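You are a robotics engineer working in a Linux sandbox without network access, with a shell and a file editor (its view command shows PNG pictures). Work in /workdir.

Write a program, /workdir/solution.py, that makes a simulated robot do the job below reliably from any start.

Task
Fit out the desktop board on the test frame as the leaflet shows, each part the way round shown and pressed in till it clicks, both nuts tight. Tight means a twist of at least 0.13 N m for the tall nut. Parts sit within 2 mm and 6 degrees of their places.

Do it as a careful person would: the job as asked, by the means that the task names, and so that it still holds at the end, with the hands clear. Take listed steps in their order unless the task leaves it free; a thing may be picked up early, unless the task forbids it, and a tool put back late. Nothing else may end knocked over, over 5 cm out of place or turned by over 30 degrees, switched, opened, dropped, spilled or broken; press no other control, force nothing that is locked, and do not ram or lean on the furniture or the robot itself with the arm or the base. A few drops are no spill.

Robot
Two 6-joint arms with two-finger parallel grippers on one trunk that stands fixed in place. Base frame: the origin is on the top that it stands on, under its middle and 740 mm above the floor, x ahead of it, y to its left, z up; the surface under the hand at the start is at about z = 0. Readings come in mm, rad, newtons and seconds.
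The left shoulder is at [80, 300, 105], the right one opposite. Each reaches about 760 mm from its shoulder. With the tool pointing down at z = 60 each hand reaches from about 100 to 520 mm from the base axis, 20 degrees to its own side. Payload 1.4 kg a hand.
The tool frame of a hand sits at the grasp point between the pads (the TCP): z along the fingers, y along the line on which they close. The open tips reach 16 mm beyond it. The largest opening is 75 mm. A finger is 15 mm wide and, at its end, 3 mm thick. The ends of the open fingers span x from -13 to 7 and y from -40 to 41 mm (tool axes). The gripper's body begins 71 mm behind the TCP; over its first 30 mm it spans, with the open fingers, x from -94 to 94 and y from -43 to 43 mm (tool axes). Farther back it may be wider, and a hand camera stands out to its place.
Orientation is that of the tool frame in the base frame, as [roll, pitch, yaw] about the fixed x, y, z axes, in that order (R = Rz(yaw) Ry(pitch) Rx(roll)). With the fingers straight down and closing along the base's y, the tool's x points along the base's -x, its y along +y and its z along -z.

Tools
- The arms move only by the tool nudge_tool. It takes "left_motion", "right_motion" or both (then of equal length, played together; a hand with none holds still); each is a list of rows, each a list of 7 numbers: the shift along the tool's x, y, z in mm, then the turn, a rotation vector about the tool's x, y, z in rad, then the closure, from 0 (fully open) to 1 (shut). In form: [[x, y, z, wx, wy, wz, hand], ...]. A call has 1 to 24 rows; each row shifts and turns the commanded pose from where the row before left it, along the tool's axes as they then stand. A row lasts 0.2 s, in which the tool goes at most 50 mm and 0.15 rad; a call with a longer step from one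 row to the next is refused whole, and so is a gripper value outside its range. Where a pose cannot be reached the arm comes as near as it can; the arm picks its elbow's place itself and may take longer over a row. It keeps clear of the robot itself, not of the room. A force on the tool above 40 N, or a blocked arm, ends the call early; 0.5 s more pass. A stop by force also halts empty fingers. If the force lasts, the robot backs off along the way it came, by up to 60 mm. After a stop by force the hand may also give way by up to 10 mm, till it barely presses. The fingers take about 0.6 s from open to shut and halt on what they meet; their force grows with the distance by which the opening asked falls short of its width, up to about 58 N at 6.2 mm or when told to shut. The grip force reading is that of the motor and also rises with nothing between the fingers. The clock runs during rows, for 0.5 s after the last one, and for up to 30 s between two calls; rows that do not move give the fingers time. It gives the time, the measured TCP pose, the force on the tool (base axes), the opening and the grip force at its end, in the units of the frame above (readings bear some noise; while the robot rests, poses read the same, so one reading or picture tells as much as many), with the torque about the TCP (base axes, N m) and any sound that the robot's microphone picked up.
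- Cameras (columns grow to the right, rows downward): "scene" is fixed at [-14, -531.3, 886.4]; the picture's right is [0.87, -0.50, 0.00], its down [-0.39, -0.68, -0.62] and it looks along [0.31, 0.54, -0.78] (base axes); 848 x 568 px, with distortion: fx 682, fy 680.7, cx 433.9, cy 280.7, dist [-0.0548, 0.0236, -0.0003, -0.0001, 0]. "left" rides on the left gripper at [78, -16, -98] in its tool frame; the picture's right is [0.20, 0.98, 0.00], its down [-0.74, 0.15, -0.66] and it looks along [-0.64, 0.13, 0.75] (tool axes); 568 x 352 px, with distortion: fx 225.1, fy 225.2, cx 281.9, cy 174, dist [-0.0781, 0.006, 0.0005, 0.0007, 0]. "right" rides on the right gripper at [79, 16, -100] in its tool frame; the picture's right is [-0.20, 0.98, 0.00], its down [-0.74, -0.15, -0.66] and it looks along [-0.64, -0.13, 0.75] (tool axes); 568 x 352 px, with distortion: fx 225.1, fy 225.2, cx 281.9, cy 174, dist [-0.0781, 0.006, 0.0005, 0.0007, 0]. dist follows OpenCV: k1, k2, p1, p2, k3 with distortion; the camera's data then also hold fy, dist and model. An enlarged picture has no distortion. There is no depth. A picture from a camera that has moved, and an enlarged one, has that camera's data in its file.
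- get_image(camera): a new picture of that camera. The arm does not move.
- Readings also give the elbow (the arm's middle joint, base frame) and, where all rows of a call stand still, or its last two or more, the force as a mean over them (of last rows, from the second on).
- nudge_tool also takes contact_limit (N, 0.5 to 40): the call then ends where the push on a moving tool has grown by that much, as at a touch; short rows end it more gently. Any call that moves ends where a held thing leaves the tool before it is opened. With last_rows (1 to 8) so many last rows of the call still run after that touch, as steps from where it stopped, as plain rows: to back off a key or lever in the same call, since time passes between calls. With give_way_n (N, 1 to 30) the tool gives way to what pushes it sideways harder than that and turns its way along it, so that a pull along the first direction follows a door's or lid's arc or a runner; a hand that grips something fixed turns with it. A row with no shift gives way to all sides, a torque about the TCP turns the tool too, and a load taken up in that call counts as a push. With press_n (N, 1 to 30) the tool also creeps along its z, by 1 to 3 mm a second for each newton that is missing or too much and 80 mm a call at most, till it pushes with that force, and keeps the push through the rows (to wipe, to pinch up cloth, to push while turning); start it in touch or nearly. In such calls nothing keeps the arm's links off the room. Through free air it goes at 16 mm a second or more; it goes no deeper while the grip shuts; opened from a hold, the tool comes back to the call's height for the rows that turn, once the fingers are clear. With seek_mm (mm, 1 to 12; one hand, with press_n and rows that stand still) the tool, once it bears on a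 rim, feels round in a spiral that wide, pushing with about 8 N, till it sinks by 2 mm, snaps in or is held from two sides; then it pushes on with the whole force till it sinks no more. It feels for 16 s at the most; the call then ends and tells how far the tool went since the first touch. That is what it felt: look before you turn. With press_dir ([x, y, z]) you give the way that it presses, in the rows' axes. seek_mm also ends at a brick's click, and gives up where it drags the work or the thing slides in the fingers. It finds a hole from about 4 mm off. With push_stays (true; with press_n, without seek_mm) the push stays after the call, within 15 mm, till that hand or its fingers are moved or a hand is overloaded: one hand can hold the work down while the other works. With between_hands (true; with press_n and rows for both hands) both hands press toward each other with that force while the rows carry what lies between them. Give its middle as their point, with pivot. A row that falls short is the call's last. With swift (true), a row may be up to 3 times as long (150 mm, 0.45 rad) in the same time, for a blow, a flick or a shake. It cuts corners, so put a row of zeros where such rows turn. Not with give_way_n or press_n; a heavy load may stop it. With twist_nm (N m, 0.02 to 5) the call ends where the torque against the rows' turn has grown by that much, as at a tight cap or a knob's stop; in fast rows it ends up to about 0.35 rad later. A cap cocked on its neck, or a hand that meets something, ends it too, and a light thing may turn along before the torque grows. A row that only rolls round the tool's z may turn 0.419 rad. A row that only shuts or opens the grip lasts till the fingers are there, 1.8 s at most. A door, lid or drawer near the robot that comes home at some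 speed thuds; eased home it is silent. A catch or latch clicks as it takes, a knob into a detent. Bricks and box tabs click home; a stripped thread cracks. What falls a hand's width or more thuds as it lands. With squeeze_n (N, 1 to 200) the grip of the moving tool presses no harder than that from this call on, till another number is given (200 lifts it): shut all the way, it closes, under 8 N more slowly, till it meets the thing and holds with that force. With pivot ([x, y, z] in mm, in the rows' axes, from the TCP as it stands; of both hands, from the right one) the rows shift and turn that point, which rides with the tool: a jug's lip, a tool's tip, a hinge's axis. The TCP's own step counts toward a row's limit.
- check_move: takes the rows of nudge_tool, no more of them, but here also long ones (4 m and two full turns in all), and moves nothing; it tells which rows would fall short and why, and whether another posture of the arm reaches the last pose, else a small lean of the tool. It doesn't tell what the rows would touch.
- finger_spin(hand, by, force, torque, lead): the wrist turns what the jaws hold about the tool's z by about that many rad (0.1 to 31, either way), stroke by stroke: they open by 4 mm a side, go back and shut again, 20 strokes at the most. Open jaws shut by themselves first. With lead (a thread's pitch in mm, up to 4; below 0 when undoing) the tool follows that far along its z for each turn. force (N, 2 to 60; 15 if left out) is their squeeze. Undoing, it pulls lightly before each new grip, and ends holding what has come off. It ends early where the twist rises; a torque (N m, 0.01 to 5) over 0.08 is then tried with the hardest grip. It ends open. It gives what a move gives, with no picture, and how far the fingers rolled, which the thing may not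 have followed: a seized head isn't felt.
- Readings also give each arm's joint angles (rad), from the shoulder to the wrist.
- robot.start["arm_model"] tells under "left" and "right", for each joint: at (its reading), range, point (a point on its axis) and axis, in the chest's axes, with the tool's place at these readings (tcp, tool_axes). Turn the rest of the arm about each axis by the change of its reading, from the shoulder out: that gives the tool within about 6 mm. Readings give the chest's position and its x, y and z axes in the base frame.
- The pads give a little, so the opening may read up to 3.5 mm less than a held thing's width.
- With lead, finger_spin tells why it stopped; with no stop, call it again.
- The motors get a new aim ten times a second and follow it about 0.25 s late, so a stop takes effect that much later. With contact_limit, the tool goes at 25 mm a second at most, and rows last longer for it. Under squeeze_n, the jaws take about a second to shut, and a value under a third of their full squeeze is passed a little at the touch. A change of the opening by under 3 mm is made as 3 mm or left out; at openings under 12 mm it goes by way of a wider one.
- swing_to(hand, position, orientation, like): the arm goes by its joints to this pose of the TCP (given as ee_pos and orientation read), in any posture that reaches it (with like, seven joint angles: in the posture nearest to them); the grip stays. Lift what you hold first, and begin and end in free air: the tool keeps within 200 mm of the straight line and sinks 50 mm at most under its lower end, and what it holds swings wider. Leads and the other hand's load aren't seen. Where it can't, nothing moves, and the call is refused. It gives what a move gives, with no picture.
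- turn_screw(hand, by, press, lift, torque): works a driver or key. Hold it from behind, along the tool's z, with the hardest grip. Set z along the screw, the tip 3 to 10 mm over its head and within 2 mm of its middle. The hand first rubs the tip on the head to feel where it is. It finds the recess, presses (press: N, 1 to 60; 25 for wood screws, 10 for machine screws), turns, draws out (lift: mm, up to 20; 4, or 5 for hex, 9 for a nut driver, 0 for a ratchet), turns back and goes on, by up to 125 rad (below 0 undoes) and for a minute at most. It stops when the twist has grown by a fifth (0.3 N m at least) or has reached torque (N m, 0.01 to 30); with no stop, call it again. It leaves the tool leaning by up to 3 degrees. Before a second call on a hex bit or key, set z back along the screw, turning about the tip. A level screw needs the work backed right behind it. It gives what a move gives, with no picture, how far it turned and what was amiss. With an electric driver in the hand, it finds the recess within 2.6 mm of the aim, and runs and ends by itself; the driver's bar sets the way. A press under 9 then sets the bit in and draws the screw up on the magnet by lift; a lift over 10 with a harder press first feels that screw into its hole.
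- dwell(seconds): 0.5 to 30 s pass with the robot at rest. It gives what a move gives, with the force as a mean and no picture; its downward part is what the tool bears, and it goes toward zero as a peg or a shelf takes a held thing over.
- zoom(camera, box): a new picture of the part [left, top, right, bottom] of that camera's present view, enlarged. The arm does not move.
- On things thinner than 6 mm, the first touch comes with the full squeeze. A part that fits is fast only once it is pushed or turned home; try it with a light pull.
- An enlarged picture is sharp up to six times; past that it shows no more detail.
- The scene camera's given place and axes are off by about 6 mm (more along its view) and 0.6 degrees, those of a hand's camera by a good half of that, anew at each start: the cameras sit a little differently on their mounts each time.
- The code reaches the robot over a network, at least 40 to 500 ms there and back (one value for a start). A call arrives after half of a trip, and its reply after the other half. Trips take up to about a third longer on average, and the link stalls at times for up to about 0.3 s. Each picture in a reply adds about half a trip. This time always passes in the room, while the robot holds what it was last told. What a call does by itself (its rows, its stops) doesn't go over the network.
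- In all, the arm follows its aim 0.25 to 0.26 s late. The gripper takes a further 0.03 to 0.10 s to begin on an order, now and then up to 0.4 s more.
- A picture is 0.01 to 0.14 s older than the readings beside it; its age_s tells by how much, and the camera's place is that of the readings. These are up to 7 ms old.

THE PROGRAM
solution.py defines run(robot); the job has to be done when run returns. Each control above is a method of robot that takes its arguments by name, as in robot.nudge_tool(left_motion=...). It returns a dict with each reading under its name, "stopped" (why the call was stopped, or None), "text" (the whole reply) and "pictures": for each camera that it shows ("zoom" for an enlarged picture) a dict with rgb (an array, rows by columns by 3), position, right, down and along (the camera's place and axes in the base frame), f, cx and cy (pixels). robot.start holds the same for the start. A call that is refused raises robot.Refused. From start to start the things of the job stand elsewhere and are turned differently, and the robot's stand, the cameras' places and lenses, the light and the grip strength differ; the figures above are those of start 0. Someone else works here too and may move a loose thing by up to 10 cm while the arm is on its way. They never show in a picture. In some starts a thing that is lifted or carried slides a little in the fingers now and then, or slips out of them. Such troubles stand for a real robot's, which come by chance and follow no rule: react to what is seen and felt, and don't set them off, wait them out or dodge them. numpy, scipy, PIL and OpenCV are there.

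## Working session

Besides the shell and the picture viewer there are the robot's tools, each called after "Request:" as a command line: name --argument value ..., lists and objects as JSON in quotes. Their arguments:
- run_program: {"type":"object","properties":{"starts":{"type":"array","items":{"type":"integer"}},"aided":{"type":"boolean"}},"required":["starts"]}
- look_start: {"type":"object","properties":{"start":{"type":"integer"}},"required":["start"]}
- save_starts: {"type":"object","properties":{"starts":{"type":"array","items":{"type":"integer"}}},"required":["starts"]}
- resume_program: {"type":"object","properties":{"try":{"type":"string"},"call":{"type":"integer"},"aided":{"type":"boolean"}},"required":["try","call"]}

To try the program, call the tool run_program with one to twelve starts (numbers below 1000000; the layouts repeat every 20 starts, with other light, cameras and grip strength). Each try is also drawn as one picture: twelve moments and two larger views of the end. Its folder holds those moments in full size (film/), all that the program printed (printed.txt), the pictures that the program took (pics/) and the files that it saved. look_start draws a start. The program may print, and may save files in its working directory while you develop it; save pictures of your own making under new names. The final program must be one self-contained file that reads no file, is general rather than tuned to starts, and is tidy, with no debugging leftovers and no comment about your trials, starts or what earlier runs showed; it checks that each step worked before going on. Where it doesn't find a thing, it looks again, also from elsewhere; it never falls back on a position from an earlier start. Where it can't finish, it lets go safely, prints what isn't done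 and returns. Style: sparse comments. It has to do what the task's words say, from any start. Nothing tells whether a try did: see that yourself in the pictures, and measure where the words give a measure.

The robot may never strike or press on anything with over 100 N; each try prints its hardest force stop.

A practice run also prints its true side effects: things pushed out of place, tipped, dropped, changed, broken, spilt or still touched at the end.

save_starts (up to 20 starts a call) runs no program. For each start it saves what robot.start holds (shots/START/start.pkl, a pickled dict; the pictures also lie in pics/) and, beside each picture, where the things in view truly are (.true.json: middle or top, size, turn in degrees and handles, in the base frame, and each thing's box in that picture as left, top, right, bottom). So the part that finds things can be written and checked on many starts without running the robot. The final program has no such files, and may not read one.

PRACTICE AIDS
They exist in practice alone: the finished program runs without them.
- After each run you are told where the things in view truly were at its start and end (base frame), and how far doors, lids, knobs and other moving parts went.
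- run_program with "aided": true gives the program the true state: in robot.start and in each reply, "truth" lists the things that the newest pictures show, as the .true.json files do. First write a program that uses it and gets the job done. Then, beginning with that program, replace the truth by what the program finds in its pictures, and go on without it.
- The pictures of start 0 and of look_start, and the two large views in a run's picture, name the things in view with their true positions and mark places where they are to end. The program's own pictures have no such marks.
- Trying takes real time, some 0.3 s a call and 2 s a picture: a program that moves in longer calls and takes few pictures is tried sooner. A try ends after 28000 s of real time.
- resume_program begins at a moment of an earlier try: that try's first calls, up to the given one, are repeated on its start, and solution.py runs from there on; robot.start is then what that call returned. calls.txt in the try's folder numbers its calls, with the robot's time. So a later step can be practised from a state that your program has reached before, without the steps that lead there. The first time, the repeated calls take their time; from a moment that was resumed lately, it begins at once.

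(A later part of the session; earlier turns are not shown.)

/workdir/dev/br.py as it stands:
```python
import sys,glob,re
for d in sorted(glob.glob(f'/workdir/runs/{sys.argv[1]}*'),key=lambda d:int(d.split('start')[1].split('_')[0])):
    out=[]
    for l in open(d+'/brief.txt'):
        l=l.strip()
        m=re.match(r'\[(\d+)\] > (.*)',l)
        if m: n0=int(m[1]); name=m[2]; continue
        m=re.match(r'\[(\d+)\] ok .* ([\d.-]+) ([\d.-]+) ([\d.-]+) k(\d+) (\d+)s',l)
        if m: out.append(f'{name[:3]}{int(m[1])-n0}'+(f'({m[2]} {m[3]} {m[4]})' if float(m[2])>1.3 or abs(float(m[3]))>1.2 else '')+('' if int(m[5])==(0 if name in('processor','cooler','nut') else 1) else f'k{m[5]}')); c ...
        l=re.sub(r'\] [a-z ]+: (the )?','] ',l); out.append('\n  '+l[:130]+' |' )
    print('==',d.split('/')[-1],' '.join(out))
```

```bash
cd /workdir; wc -l src/*.py; python3 dev/br.py 026 | head -150
```

```text
   255 src/a_geom.py
   126 src/b_models.py
   206 src/c_parts.py
   239 src/d_vision.py
   231 src/e_find.py
   193 src/f_arm.py
   307 src/g_rig.py
    95 src/h_survey.py
   170 src/i_plan.py
   173 src/j_handle.py
   206 src/k_fit.py
   245 src/l_job.py
  2446 total
== 026_start41 pro68 coo60 nut174 nut158 fan52 
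  [758] memory stick does not go home | 
  [910] memory stick does not go home | mem382(0.2 1.7 1.7) mem90 pow89 boo50 bee97 gra77 tes44(1.4 -0.2 1.2) fan11 mem12(0.3 1.7 1.2) mem12 pow11 boo11 bee11 gra11 tes11 
  [1491] The board is fitted out. |
== 026_start42 pro53 coo60 nut180 nut168 fan80 mem89 mem83 pow84 boo55 
  [926] beeper has to be gripped anew | bee83 gra85 tes38(1.4 -0.2 1.1) fan11 mem11 mem11 pow11(0.6 1.5 1.7) boo11 bee11 gra11 tes11 
  [1206] The board is fitted out. |
== 026_start43 pro77 coo41 nut195 nut175 fan57 mem87 mem94 pow65 boo45 
  [1064] beeper has shifted in the fingers | bee230 gra66 tes83 fan11 mem11 mem11 pow11 boo11 bee11 gra11 tes11 
  [1367] The board is fitted out. |
== 026_start44 pro43 coo55 nut178 nut147 fan71 mem58 mem83 pow89 boo45 
  [835] beeper is not where it was | 
  [867] left arm cannot go straight there | bee76 gra91 tes54(1.4 -0.2 0.9) fan11 mem11(0.3 1.6 0.6) mem11 pow11 boo11 bee12 gra11 tes11 
  [1139] The board is fitted out. |
== 026_start45 pro88 coo45 nut176 nut290 fan47 mem89 mem97(0.3 1.9 0.8) pow60 boo50 
  [1020] right arm cannot go straight there | 
  [1044] beeper has shifted in the fingers | bee112 gra66 
  [1246] test card is not seen at its socket | 
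  [1259] test card is not seen at its socket | 
  [1272] test card is not seen at its socket | 
  [1285] test card is not seen at its socket | 
  [1285] FAILED the test card could not be fitted | 
  [1402] fan is not to be found | 
  [1428] fan is not where it was | 
  [1557] fan is not to be found | 
  [1663] fan is not to be found | 
  [1663] CAP |
== 026_start46 pro43 coo40 nut169 nut163 fan80 mem103(0.3 1.4 0.6) mem101(0.3 1.9 1.2) pow79 boo45 bee83 gra80 tes38(1.5 -0.1 1.2) fan11 mem11 mem11 pow11 boo11 bee11 gra11 tes11 
  [1173] The board is fitted out. |
== 026_start52 
  [181] processor does not enter its socket | 
  [267] processor does not enter its socket | 
  [353] processor does not enter its socket | 
  [424] processor does not enter its socket | 
  [425] FAILED the processor could not be fitted | coo78 nut166 nut163 fan57 mem163 mem85(0.4 1.9 1.0) pow60 boo51 bee72 gra56 tes58 fan11 mem11 mem11 pow11 boo11 bee11 gra11 tes11 
  [1530] Not done: processor. |
== 026_start56 pro43 coo55 nut195 nut169 fan57 mem101 mem110 pow79 boo86 
  [966] beeper is not between the fingers | bee101 gra61 tes43 fan11 mem11 mem11 pow12 boo12 bee11 gra11 tes27 
  [1266] The board is fitted out. |
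== 026_start57 pro43 coo50 nut184 nut146 fan52 mem59 mem88(0.3 1.7 0.4) pow80 boo51 
  [823] beeper is not between the fingers | 
  [842] no hand can pick the beeper up | 
  [847] no hand can pick the beeper up | 
  [851] no hand can pick the beeper up | 
  [851] FAILED the beeper could not be fitted | gra74 tes38(1.4 -0.2 1.2) fan12 mem11 mem11 pow11 boo11 
  [1026] no hand can pick the beeper up | 
  [1030] no hand can pick the beeper up | 
  [1034] no hand can pick the beeper up | 
  [1039] no hand can pick the beeper up | 
  [1039] FAILED the beeper could not be fitted | gra10 tes11 
  [1063] Not done: beeper. |
== 026_start59 pro47 coo45 nut172 
  [400] left arm cannot go straight there | nut250 fan82 mem79(0.2 2.2 0.8) mem93(0.3 1.5 0.6) pow39 boo56 bee275 
  [1206] fingers do not shut on the graphics card | gra86 tes58 fan11 mem11(0.4 1.7 0.3) mem11(0.2 1.9 0.8) pow11 boo11 bee11 gra11 tes12 
  [1429] The board is fitted out. |
```

```bash
cd /workdir; cat src/l_job.py
```

```text
# ---------------------------------------------------------------- the job

ATTEMPTS = 8
BENCH_AREA, WIDE_AREA = np.array([(-240, -460), (160, 460)]), np.array([(-290, -540), (210, 540)])
WIDE_LOOKS = ((-190, 0, 280, (0.2, 0.2, 1), 0), (90, 120, 280, (-0.3, 0, 1), 0), (70, 330, 280, (-0.3, 0, 1), 0),
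              (-60, 480, 280, (0, 0, 1), 0), (-210, 170, 260, (0.3, 0, 1), 0))


class Job(Fitter):
    """Finds the parts and fits them in the leaflet's order."""

    def __init__(self, robot):
        super().__init__(robot)
        self.things, self.first_views = [kind() for kind in KINDS], None
        for k, part in enumerate(self.things):
            part.seat = shift(part.seats[KINDS[:k].count(type(part))])

    def spot(self, parts, views, area):
        """Notes the likeliest places of parts that the views show, the big ones first."""
        relief, before = Relief(views, *area), self.first_views and Relief(self.first_views, *area)
        allowed = np.float32(bool(before) | (ground(relief.P[..., 0], relief.P[..., 1]) < 0))
        self.first_views = self.first_views or views
        for part in parts:
            part.T = None
        for part in sorted(parts, key=lambda part: -np.prod(part.shape.high - part.shape.low)):
            part.guesses = []
            fits = [fit for fit in search(part, relief, before, self.around(part), allowed) if fit.quality > 0.25]
            for fit in sorted(fits, key=lambda fit: -fit.quality * 0.6 ** sum(part.same(fit.T, T) for T in part.rejected)):
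                if not any(part.same(fit.T, T) for T in part.guesses):
                    part.guesses.append(fit.T)
            part.T, *part.guesses = part.guesses[:7] or [None]
            part.lost = False

    def look_near(self, part):
        """Searches around the place where a part was last."""
        if part.T is not None:
            p = part.T[:3, 3]
            arm = self.nearer_arm(p)
            self.park(arm.other)
            looks = [(p[0] + 45 * u, 45 * v - arm.side * p[1], 260, (u / 4, v / 4, 1), 0.6 * u * v) for u, v in CORNERS]
            self.spot([part], self.survey(arm, looks), np.clip(p[:2] + [[-170], [170]], *WIDE_AREA))

    def look_everywhere(self, _):
        views = []
        for arm in self.arms:
            self.park(arm.other)
            views += self.survey(arm, BOARD_LOOKS + AREA_LOOKS + WIDE_LOOKS)
        self.spot([part for part in self.things if not (part.planted or part.holder)], views, WIDE_AREA)

    def look_under(self, part):
        """Moves the lying card that is likeliest to hide a part, and searches where it lay."""
        cards = [card for card in self.things if card.shape.radius > max(part.shape.radius, 35) and card.T is not None
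                 and abs(card.T[2, 2]) < 0.7 and card.source is None and not card.planted]
        if cards:
            card = min(cards, key=lambda c: part.T is not None and clearance(part.outline(), [(c.shape, c.T)], 900))
            if self.confirm(card, DOUBTFUL) and self.move_aside(card):
                part.T = card.source @ shift(card.shape.centre)
                self.look_near(part)

    def confirm(self, part, enough):
        """Looks closely at the part's likeliest places, till it is seen at one."""
        best = 0.0, part.T, None
        for T in [part.T] * (part.T is not None and not part.lost) + part.guesses:
            if best[0] < SURE and clearance(app(T, part.shape.centre)[None], self.loose(part), 1) > -1:
                part.T, part.lost = T, False
                with suppress(Trouble):
                    fit = self.inspect(part)
                    part.rejected += [T] * int(fit.trust < DOUBTFUL)
                    best = max(best, (fit.trust, settled(part, rigid(fit.T)), fit.spread), key=lambda found: found[0])
        part.guesses, part.lost = [], best[0] < enough
        _, part.T, part.spread = best
        return not part.lost

    def locate(self, part):
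        """Searches ever more widely for a part, and is content with an ever less certain sight of it."""
        if self.confirm(part, SURE):
            return
        for look, enough in ((self.look_near, 0.62), (self.look_everywhere, DOUBTFUL), (self.look_under, DOUBTFUL),
                             (self.look_under, DOUBTFUL)):
            look(part)
            if self.confirm(part, enough):
                return
        raise Trouble(f"the {part.name} is not to be found")

    def neighbours(self, part):
        """The loose parts that lie on a part, and those that lie near it."""
        P, others = app(part.T, part.shape.cloud(part.shape.radius / 6)), []
        for other in self.things:
            if other.T is not None and not (other is part or other.done or other.lost):
                others.append((clearance(P, [(other.shape, other.T)], 40), other))
        near = [other for room, other in sorted(others, key=lambda other: other[0]) if room < 40]
        above = pose(DOWN, P.mean(0) + 2000 * EZ)
        return [o for o in near if self.hidden(above, P, [(o.shape, o.T)]) > 0.06], near

    def move_aside(self, part, lenient=False):
        """Lays a part somewhere handier, if any grip on it is to be had."""
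        options = [(cost, arm, grip) for arm in self.arms
                   for cost, grip in self.options(arm, part, part.T, part.grips, False, 8, lenient)]
        part.source = part.T
        for _, arm, grip in sorted(options, key=lambda option: option[0]):
            if next(self.lodgings(arm, part, grip), None) is not None:
                self.pick(part, arm, grip)
                self.lay_down(part)
                return True
        return False

    def fetch(self, part):
        """Picks a part up; what is in the way of that is moved first."""
        for _ in range(4):
            over, near = self.neighbours(part)
            chain = None if over else self.plan(part, part.T)
            if chain:
                return self.pick(part, *chain[0])
            if over or not self.move_aside(part):
                moved = any(self.confirm(other, DOUBTFUL) and self.move_aside(other) for other in over + near)
                if not (moved or self.move_aside(part, True)):
                    break
            self.locate(part)
        raise Trouble(f"no hand can pick the {part.name} up")

    def bring(self, part):
        """Passes a held part on till it is held for fitting, and sets it into its socket."""
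        for _ in range(6):
            chain = self.plan(part)
            if not chain or len(chain) == 1:
                break
            self.hand_over(part, chain[1][1])
        if not chain or len(chain) > 1:
            self.lay_down(part)
            raise Trouble(f"the {part.name} has to be gripped anew")
        self.hover(part)
        self.insert(part)
        if part.first_push and not part.clicks:
            self.push(part, part.holder, part.first_push)
        self.let_go(part)

    def height(self, part):
        """How far a part in its socket stands above its seat."""
        aside, above, lean = self.watch(part, 2.5)
        if not (part.entered() or part.clicks and aside < 2.2 and lean < 0.14):
            raise Trouble(f"the {part.name} is not in its socket")
        return above

    def drive_home(self, part):
        """Presses a part that stands in its socket till it has clicked and is seen to be down and upright."""
        holds = part.holds or [None]
        for k in range(4 * len(holds)):
            down = self.height(part) < (2.2 if part.done or k >= len(holds) else 1.3)
            if down and (part.clicks or not part.snaps) and (part.askew() < ASKEW or not part.holds):
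                return
            most = 22 if part.clicks or not part.snaps else 30 if not part.pushes else 40 if part.pushes < 5 else 50
            if grips := holds[part.pushes % len(holds)]:
                self.shove(part, grips, most)
            else:
                self.poke(part, most)
            part.pushes += 1
        if self.height(part) > (2.2 if part.clicks else 0.7):
            raise Trouble(f"the {part.name} does not go home")

    def withdraw(self):
        """Frees the arms after a mishap: an empty hand opens a little and backs out, a full one lifts."""
        for arm in sorted(self.arms, key=lambda arm: bool(arm.load)):
            arm.shunned.append(arm.q)
            with suppress(Trouble):
                if arm.load and arm.load.planted:
                    self.let_go(arm.load)
                elif arm.load:
                    if self.posture(arm).cloud[:, 2].min() < 25:
                        self.line(arm, shift(0, 0, LIFT) @ arm.tool, 6)
                else:
                    if arm.closure == 1:
                        self.jaws(arm, min(arm.opening + 10, OPEN))
                    posture = self.posture(arm)
                    if min(posture.room(self.scene(), 15), posture.apart(self.posture(arm.other), 15)) < 15:
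                        self.line(arm, arm.tool @ shift(0, 0, -STANDOFF), 6)

    def attempt(self, part):
        for arm in self.arms:
            if arm.load:
                self.check_hold(arm.load)
            if arm.load not in (None, part):
                self.lay_down(arm.load)
        if not (part.holder or part.planted and self.stands(part)):
            part.planted = False
            self.locate(part)
            part.planted = part.entered() and (self.stands(part) or part.done)
            if not part.planted:
                part.clicks, part.done = 0, False
                self.fetch(part)
        if part.holder:
            self.bring(part)
        if isinstance(part, Nut):
            self.tighten(part)
        else:
            self.drive_home(part)

    def fit(self, part):
        self.current, self.left.shunned, self.right.shunned = part, [], []
        if isinstance(part, Fan) and not part.done:
            cooler = next(thing for thing in self.things if isinstance(thing, Cooler))
            with suppress(Trouble):
                self.stands(cooler)
            part.seat = shift(*cooler.T[:2, 3], part.seat[2, 3])
        for _ in range(ATTEMPTS):
            try:
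                self.attempt(part)
                part.done = True
                return
            except (Trouble, ValueError) as trouble:
                print(f"{part.name}: {trouble}")
                self.withdraw()
        part.done = False
        raise Trouble(f"the {part.name} could not be fitted")

    def work(self):
        """Fits all parts, and then looks over those that click, which later work may have disturbed."""
        self.spot(self.things, self.calibrate(), BENCH_AREA)
        for part in self.things:
            self.fit(part)
        for part in self.things:
            if part.snaps:
                self.fit(part)

    def clear_hands(self):
        self.withdraw()
        for arm in self.arms:
            with suppress(Trouble):
                if arm.load:
                    self.lay_down(arm.load)
        for arm in self.arms * 2:
            with suppress(Trouble):
                self.park(arm)


def run(robot):
    job = Job(robot)
    try:
        job.work()
    except Trouble as trouble:
        print(f"Stopped: {trouble}.")
    job.clear_hands()
    undone = [part.name for part in job.things if not part.done]
    print("Not done: " + ", ".join(undone) + "." if undone else "The board is fitted out.")
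```

```bash
cd /workdir; cat src/k_fit.py
```

```text
# ---------------------------------------------------------------- fitting parts

# A row's turn of a nut, how far the thread takes it in that turn, and the twist that counts as tight.
STROKE, LEAD, TIGHT = 0.143, 0.016, 0.25
ASKEW = 1.4


class Fitter(Handler):
    """Brings held parts into their sockets, presses them home and tightens the nuts."""
    eyes = ()

    @staticmethod
    def foot(part):
        """Points around the part's foot, from its socket's rim up to where it hovers."""
        P = part.shape.cloud(part.shape.radius / 3)
        P = P[P[:, 2] < 9] * [1, 1, 0]
        return np.vstack([app(part.above(height), P) for height in (part.entry, part.entry + 10)])

    def watch(self, part, blur=1.2):
        """Measures a part at its socket."""
        part.spread = widen(part.spread, 0.3 * blur, 0.008 * blur)
        points = [np.vstack([part.outline(), self.foot(part)]), self.foot(part)]
        if not any(self.sight(part, self.eyes, points, [30, 5], b, 0.5).good for b in (blur, 4)):
            raise Trouble(f"the {part.name} is not seen at its socket")
        return part.offset()

    def second_eye(self, arm, part):
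        """Brings the other hand's camera to where it sees the socket from another side."""
        own, self.eyes = unit((arm.tool @ arm.eye)[:3, 3] - part.seat[:3, 3]), [arm]
        later = arm.joints(part.above(part.drop) @ part.grip.G) if part.holder else None
        with suppress(Trouble):
            self.aim(arm.other, part, self.foot(part),
                     lambda ways, q: 3 * (ways @ own) ** 2 + 3 * (ways[:, 2] - 0.45) ** 2, later)
            self.eyes = self.arms

    def stands(self, part):
        """Whether fresh looks from two sides show a part in its socket."""
        arm = self.nearer_arm(part.seat[:3, 3])
        self.park(arm.other)
        self.aim(arm, part, part.outline(), lambda ways, q: 4 * (ways[:, 2] - 0.75) ** 2)
        self.second_eye(arm, part)
        with suppress(Trouble):
            self.watch(part, 2.5)
            return part.entered()
        return False

    def fit_for_socket(self, part):
        """The best grip, as seen from the seat, that a held part's present one amounts to."""
        for _, grip in self.endings(part):
            return grip
        raise Trouble(f"the {part.name} has shifted in the fingers")

    def hover(self, part):
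        """Carries the part over its socket."""
        arm, grip = part.holder, self.fit_for_socket(part)
        part.grip, part.spread = grip, widen(np.zeros((6, 6)), 1.0, 0.03)
        self.park(arm.other)
        self.travel(arm, arm.joints(part.above(part.entry + 24) @ grip.G))
        self.check_hold(part)
        self.fit_for_socket(part)
        part.spread = widen(part.spread, 1.5, 0.03)
        self.second_eye(arm, part)

    def steer(self, part, height):
        """Lines a held part up with its socket, at a height over its seat."""
        arm = part.holder
        for k in range(9):
            aside, above, lean = self.watch(part, 1.2 if k > 1 else 2.5)
            if aside < 0.6 + 0.04 * k * k and lean < 0.02 + 0.001 * k * k and abs(above - height) < 2.5 + 0.2 * k:
                return
            if not k:
                self.fit_for_socket(part)
            T = part.above(height) @ part.grip.G
            if k > 1 and aside < 2.5:
                T[:2, 3] -= 0.45 * (part.seat - part.T)[:2, 3]
            self.descend(arm, T)
        raise Trouble(f"the {part.name} does not line up with its socket")

    def insert(self, part):
        """Lowers a held part into its socket; if it stays on the rim, it feels for the way in, and then starts over."""
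        arm = part.holder
        for _ in range(4):
            self.steer(part, part.entry + 3)
            for seeking in False, True:
                if part.drop:
                    self.line(arm, shift(0, 0, part.drop - 0.5 - part.offset()[1]) @ arm.tool, 1)
                elif seeking:
                    self.press(arm, 9, 8, seek_mm=2.5)
                else:
                    self.press(arm, 6, 6 + int(part.entry / 2))
                if part.clicks:
                    part.T, part.planted = part.seat, True
                    return
                aside, above, _ = self.watch(part, 2.5)
                part.planted = part.entered() or bool(part.drop) and aside < 1 and above < part.entry + 0.6
                if part.planted:
                    return
                if aside > 3:
                    break
            self.line(arm, shift(0, 0, max(part.entry + 6 - above, 4)) @ arm.tool, 2)
        raise Trouble(f"the {part.name} does not enter its socket")

    def push(self, part, arm, most):
        """Presses ever harder till the part clicks, and takes the push off again."""
        clicks = part.clicks
        for force in 14, 22, 30:
            if force <= most and part.clicks == clicks:
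                self.press(arm, force, 8)
        with suppress(Trouble):
            for _ in range(most - 30):
                if part.clicks != clicks or norm(arm.force) > most - 4:
                    break
                self.line(arm, shift(0, 0, -1.5 if most <= 40 else -7) @ arm.tool, 0.6 if most <= 40 else 4)
        self.press(arm, 1, 6)

    def shove(self, part, grips, most):
        """Takes hold of a part that stands in its socket, sets it upright and pushes it down."""
        options = [(cost, arm, grip) for arm in self.arms
                   for cost, grip in self.options(arm, part, part.T, grips, True, 4)]
        if not options:
            raise Trouble(f"no hand can take hold of the {part.name}")
        _, arm, grip = min(options, key=lambda option: option[0])
        upright, askew = swing(part.T[:3, 2], EZ), part.askew() > ASKEW
        self.grasp(part, arm, grip)
        if askew:
            self.line(arm, turned(arm.tool, upright, part.T[:3, 3]), 0.5)
        self.push(part, arm, most)
        self.let_go(part)
        self.eyes = [arm]

    def fingertips(self, part, spot):
        """The arm and the pose for pressing on a spot with shut fingers."""
        leans = [rx(a) @ ry(b) for a, b in itertools.product(np.arange(-4, 5) * 0.13, repeat=2)]
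        R = (np.array(leans)[:, None] @ rz(np.arange(12) * PI / 6) @ ry(PI)).reshape(-1, 3, 3)
        T = pose(R, spot) @ shift(-0.7, 0, -TIP)
        q = np.array([arm.joints(T) for arm in self.arms])
        cost = 8 * (1 - R[:, 2, 2] ** 2) + [arm.strain(j) + 0.1 * abs(j[:, 5]) for arm, j in zip(self.arms, q)]
        for k in np.argsort(cost, None)[:200]:
            i, j = divmod(k, len(T))
            if cost[i, j] < np.inf and Posture(self.arms[i], q[i, j], 0).room(self.scene(part), 3) > 2:
                return self.arms[i], T[j]
        raise Trouble(f"no fingertip can press the {part.name}")

    def poke(self, part, most):
        """Presses on the middle of a part's top."""
        spot = part.shape.high[2] * EZ
        arm, T = self.fingertips(part, app(part.T, spot))
        self.park(arm.other)
        self.jaws(arm, 0)
        self.travel(arm, arm.joints(shift(0, 0, 20) @ T))
        self.eyes = [arm]
        for height in 8, 1:
            self.watch(part, 2)
            self.line(arm, pose(T[:3, :3], app(part.T, spot) + height * EZ) @ shift(-0.7, 0, -TIP), 2)
        self.push(part, arm, most)
        self.line(arm, shift(0, 0, 30) @ arm.tool, 6)
        self.second_eye(arm, part)

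    def sweep(self, part):
        """An arm, and the tool's poses in a nut's frame for the longest clockwise stroke it can make."""
        G = pose(rz(-STROKE * np.arange(44)) @ ry(PI), 33 * EZ) @ shift(1, 0, -TIP)
        scene, costs = self.scene(part), []
        for arm in self.arms:
            Q = arm.joints(part.seat @ G)
            costs.append([cost if cost < np.inf and Posture(arm, q, 28).room(scene, 2) > 1 else np.inf
                          for q, cost in zip(Q, arm.strain(Q))])
        for length in 25, 19, 13, 8:
            strokes = (np.arange(len(G))[:, None] + np.arange(length)) % len(G)
            total = np.array(costs)[:, strokes].sum(-1)
            i, k = np.unravel_index(total.argmin(), total.shape)
            if total[i, k] < np.inf:
                return self.arms[i], G[strokes[k]]
        raise Trouble("no hand can turn the nut")

    def tighten(self, part):
        """Runs a nut down stroke by stroke, till it twice withstands a firm twist."""
        arm, G = self.sweep(part)
        self.park(arm.other)
        self.jaws(arm, 28)
        self.travel(arm, arm.joints(shift(0, 0, STANDOFF) @ part.above(part.offset()[1]) @ G[0]))
        self.eyes, stops = [arm], 0
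        to_go = self.watch(part, 2.5)[1]
        self.line(arm, part.above(to_go + 10) @ G[0], 4)
        for _ in range(700 // len(G)):
            height = self.watch(part, 1.5)[1]
            if stops == 2 or not part.entered():
                break
            self.line(arm, part.above(height) @ G[0], 2)
            self.jaws(arm, 0, squeeze_n=200 if min(height, to_go) < 1.2 else 15)
            if not 13 < arm.opening < 20:
                raise Trouble("the nut is not between the fingers")
            poses = [part.above(height - 0.3 - LEAD * k) @ T for k, T in enumerate(G)]
            resisted = "torque" in str(self.follow(arm, poses[1:], twist_nm=TIGHT)["stopped"])
            reached = int(np.argmin([gap(arm.tool, T)[1] for T in poses]))
            to_go -= LEAD * reached
            if not resisted or height > 1.5:
                stops = 0
            elif not stops or reached * STROKE < 1.2:
                stops += 1
            self.jaws(arm, 28)
            self.follow(arm, [shift(0, 0, min(1 + k, 4)) @ T for k, T in enumerate(poses[reached::-1][:24])])
        self.line(arm, shift(0, 0, STANDOFF) @ arm.tool, 6)
        if stops < 2 or height > 1.5 or not part.entered():
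            raise Trouble("the nut does not come tight")
```

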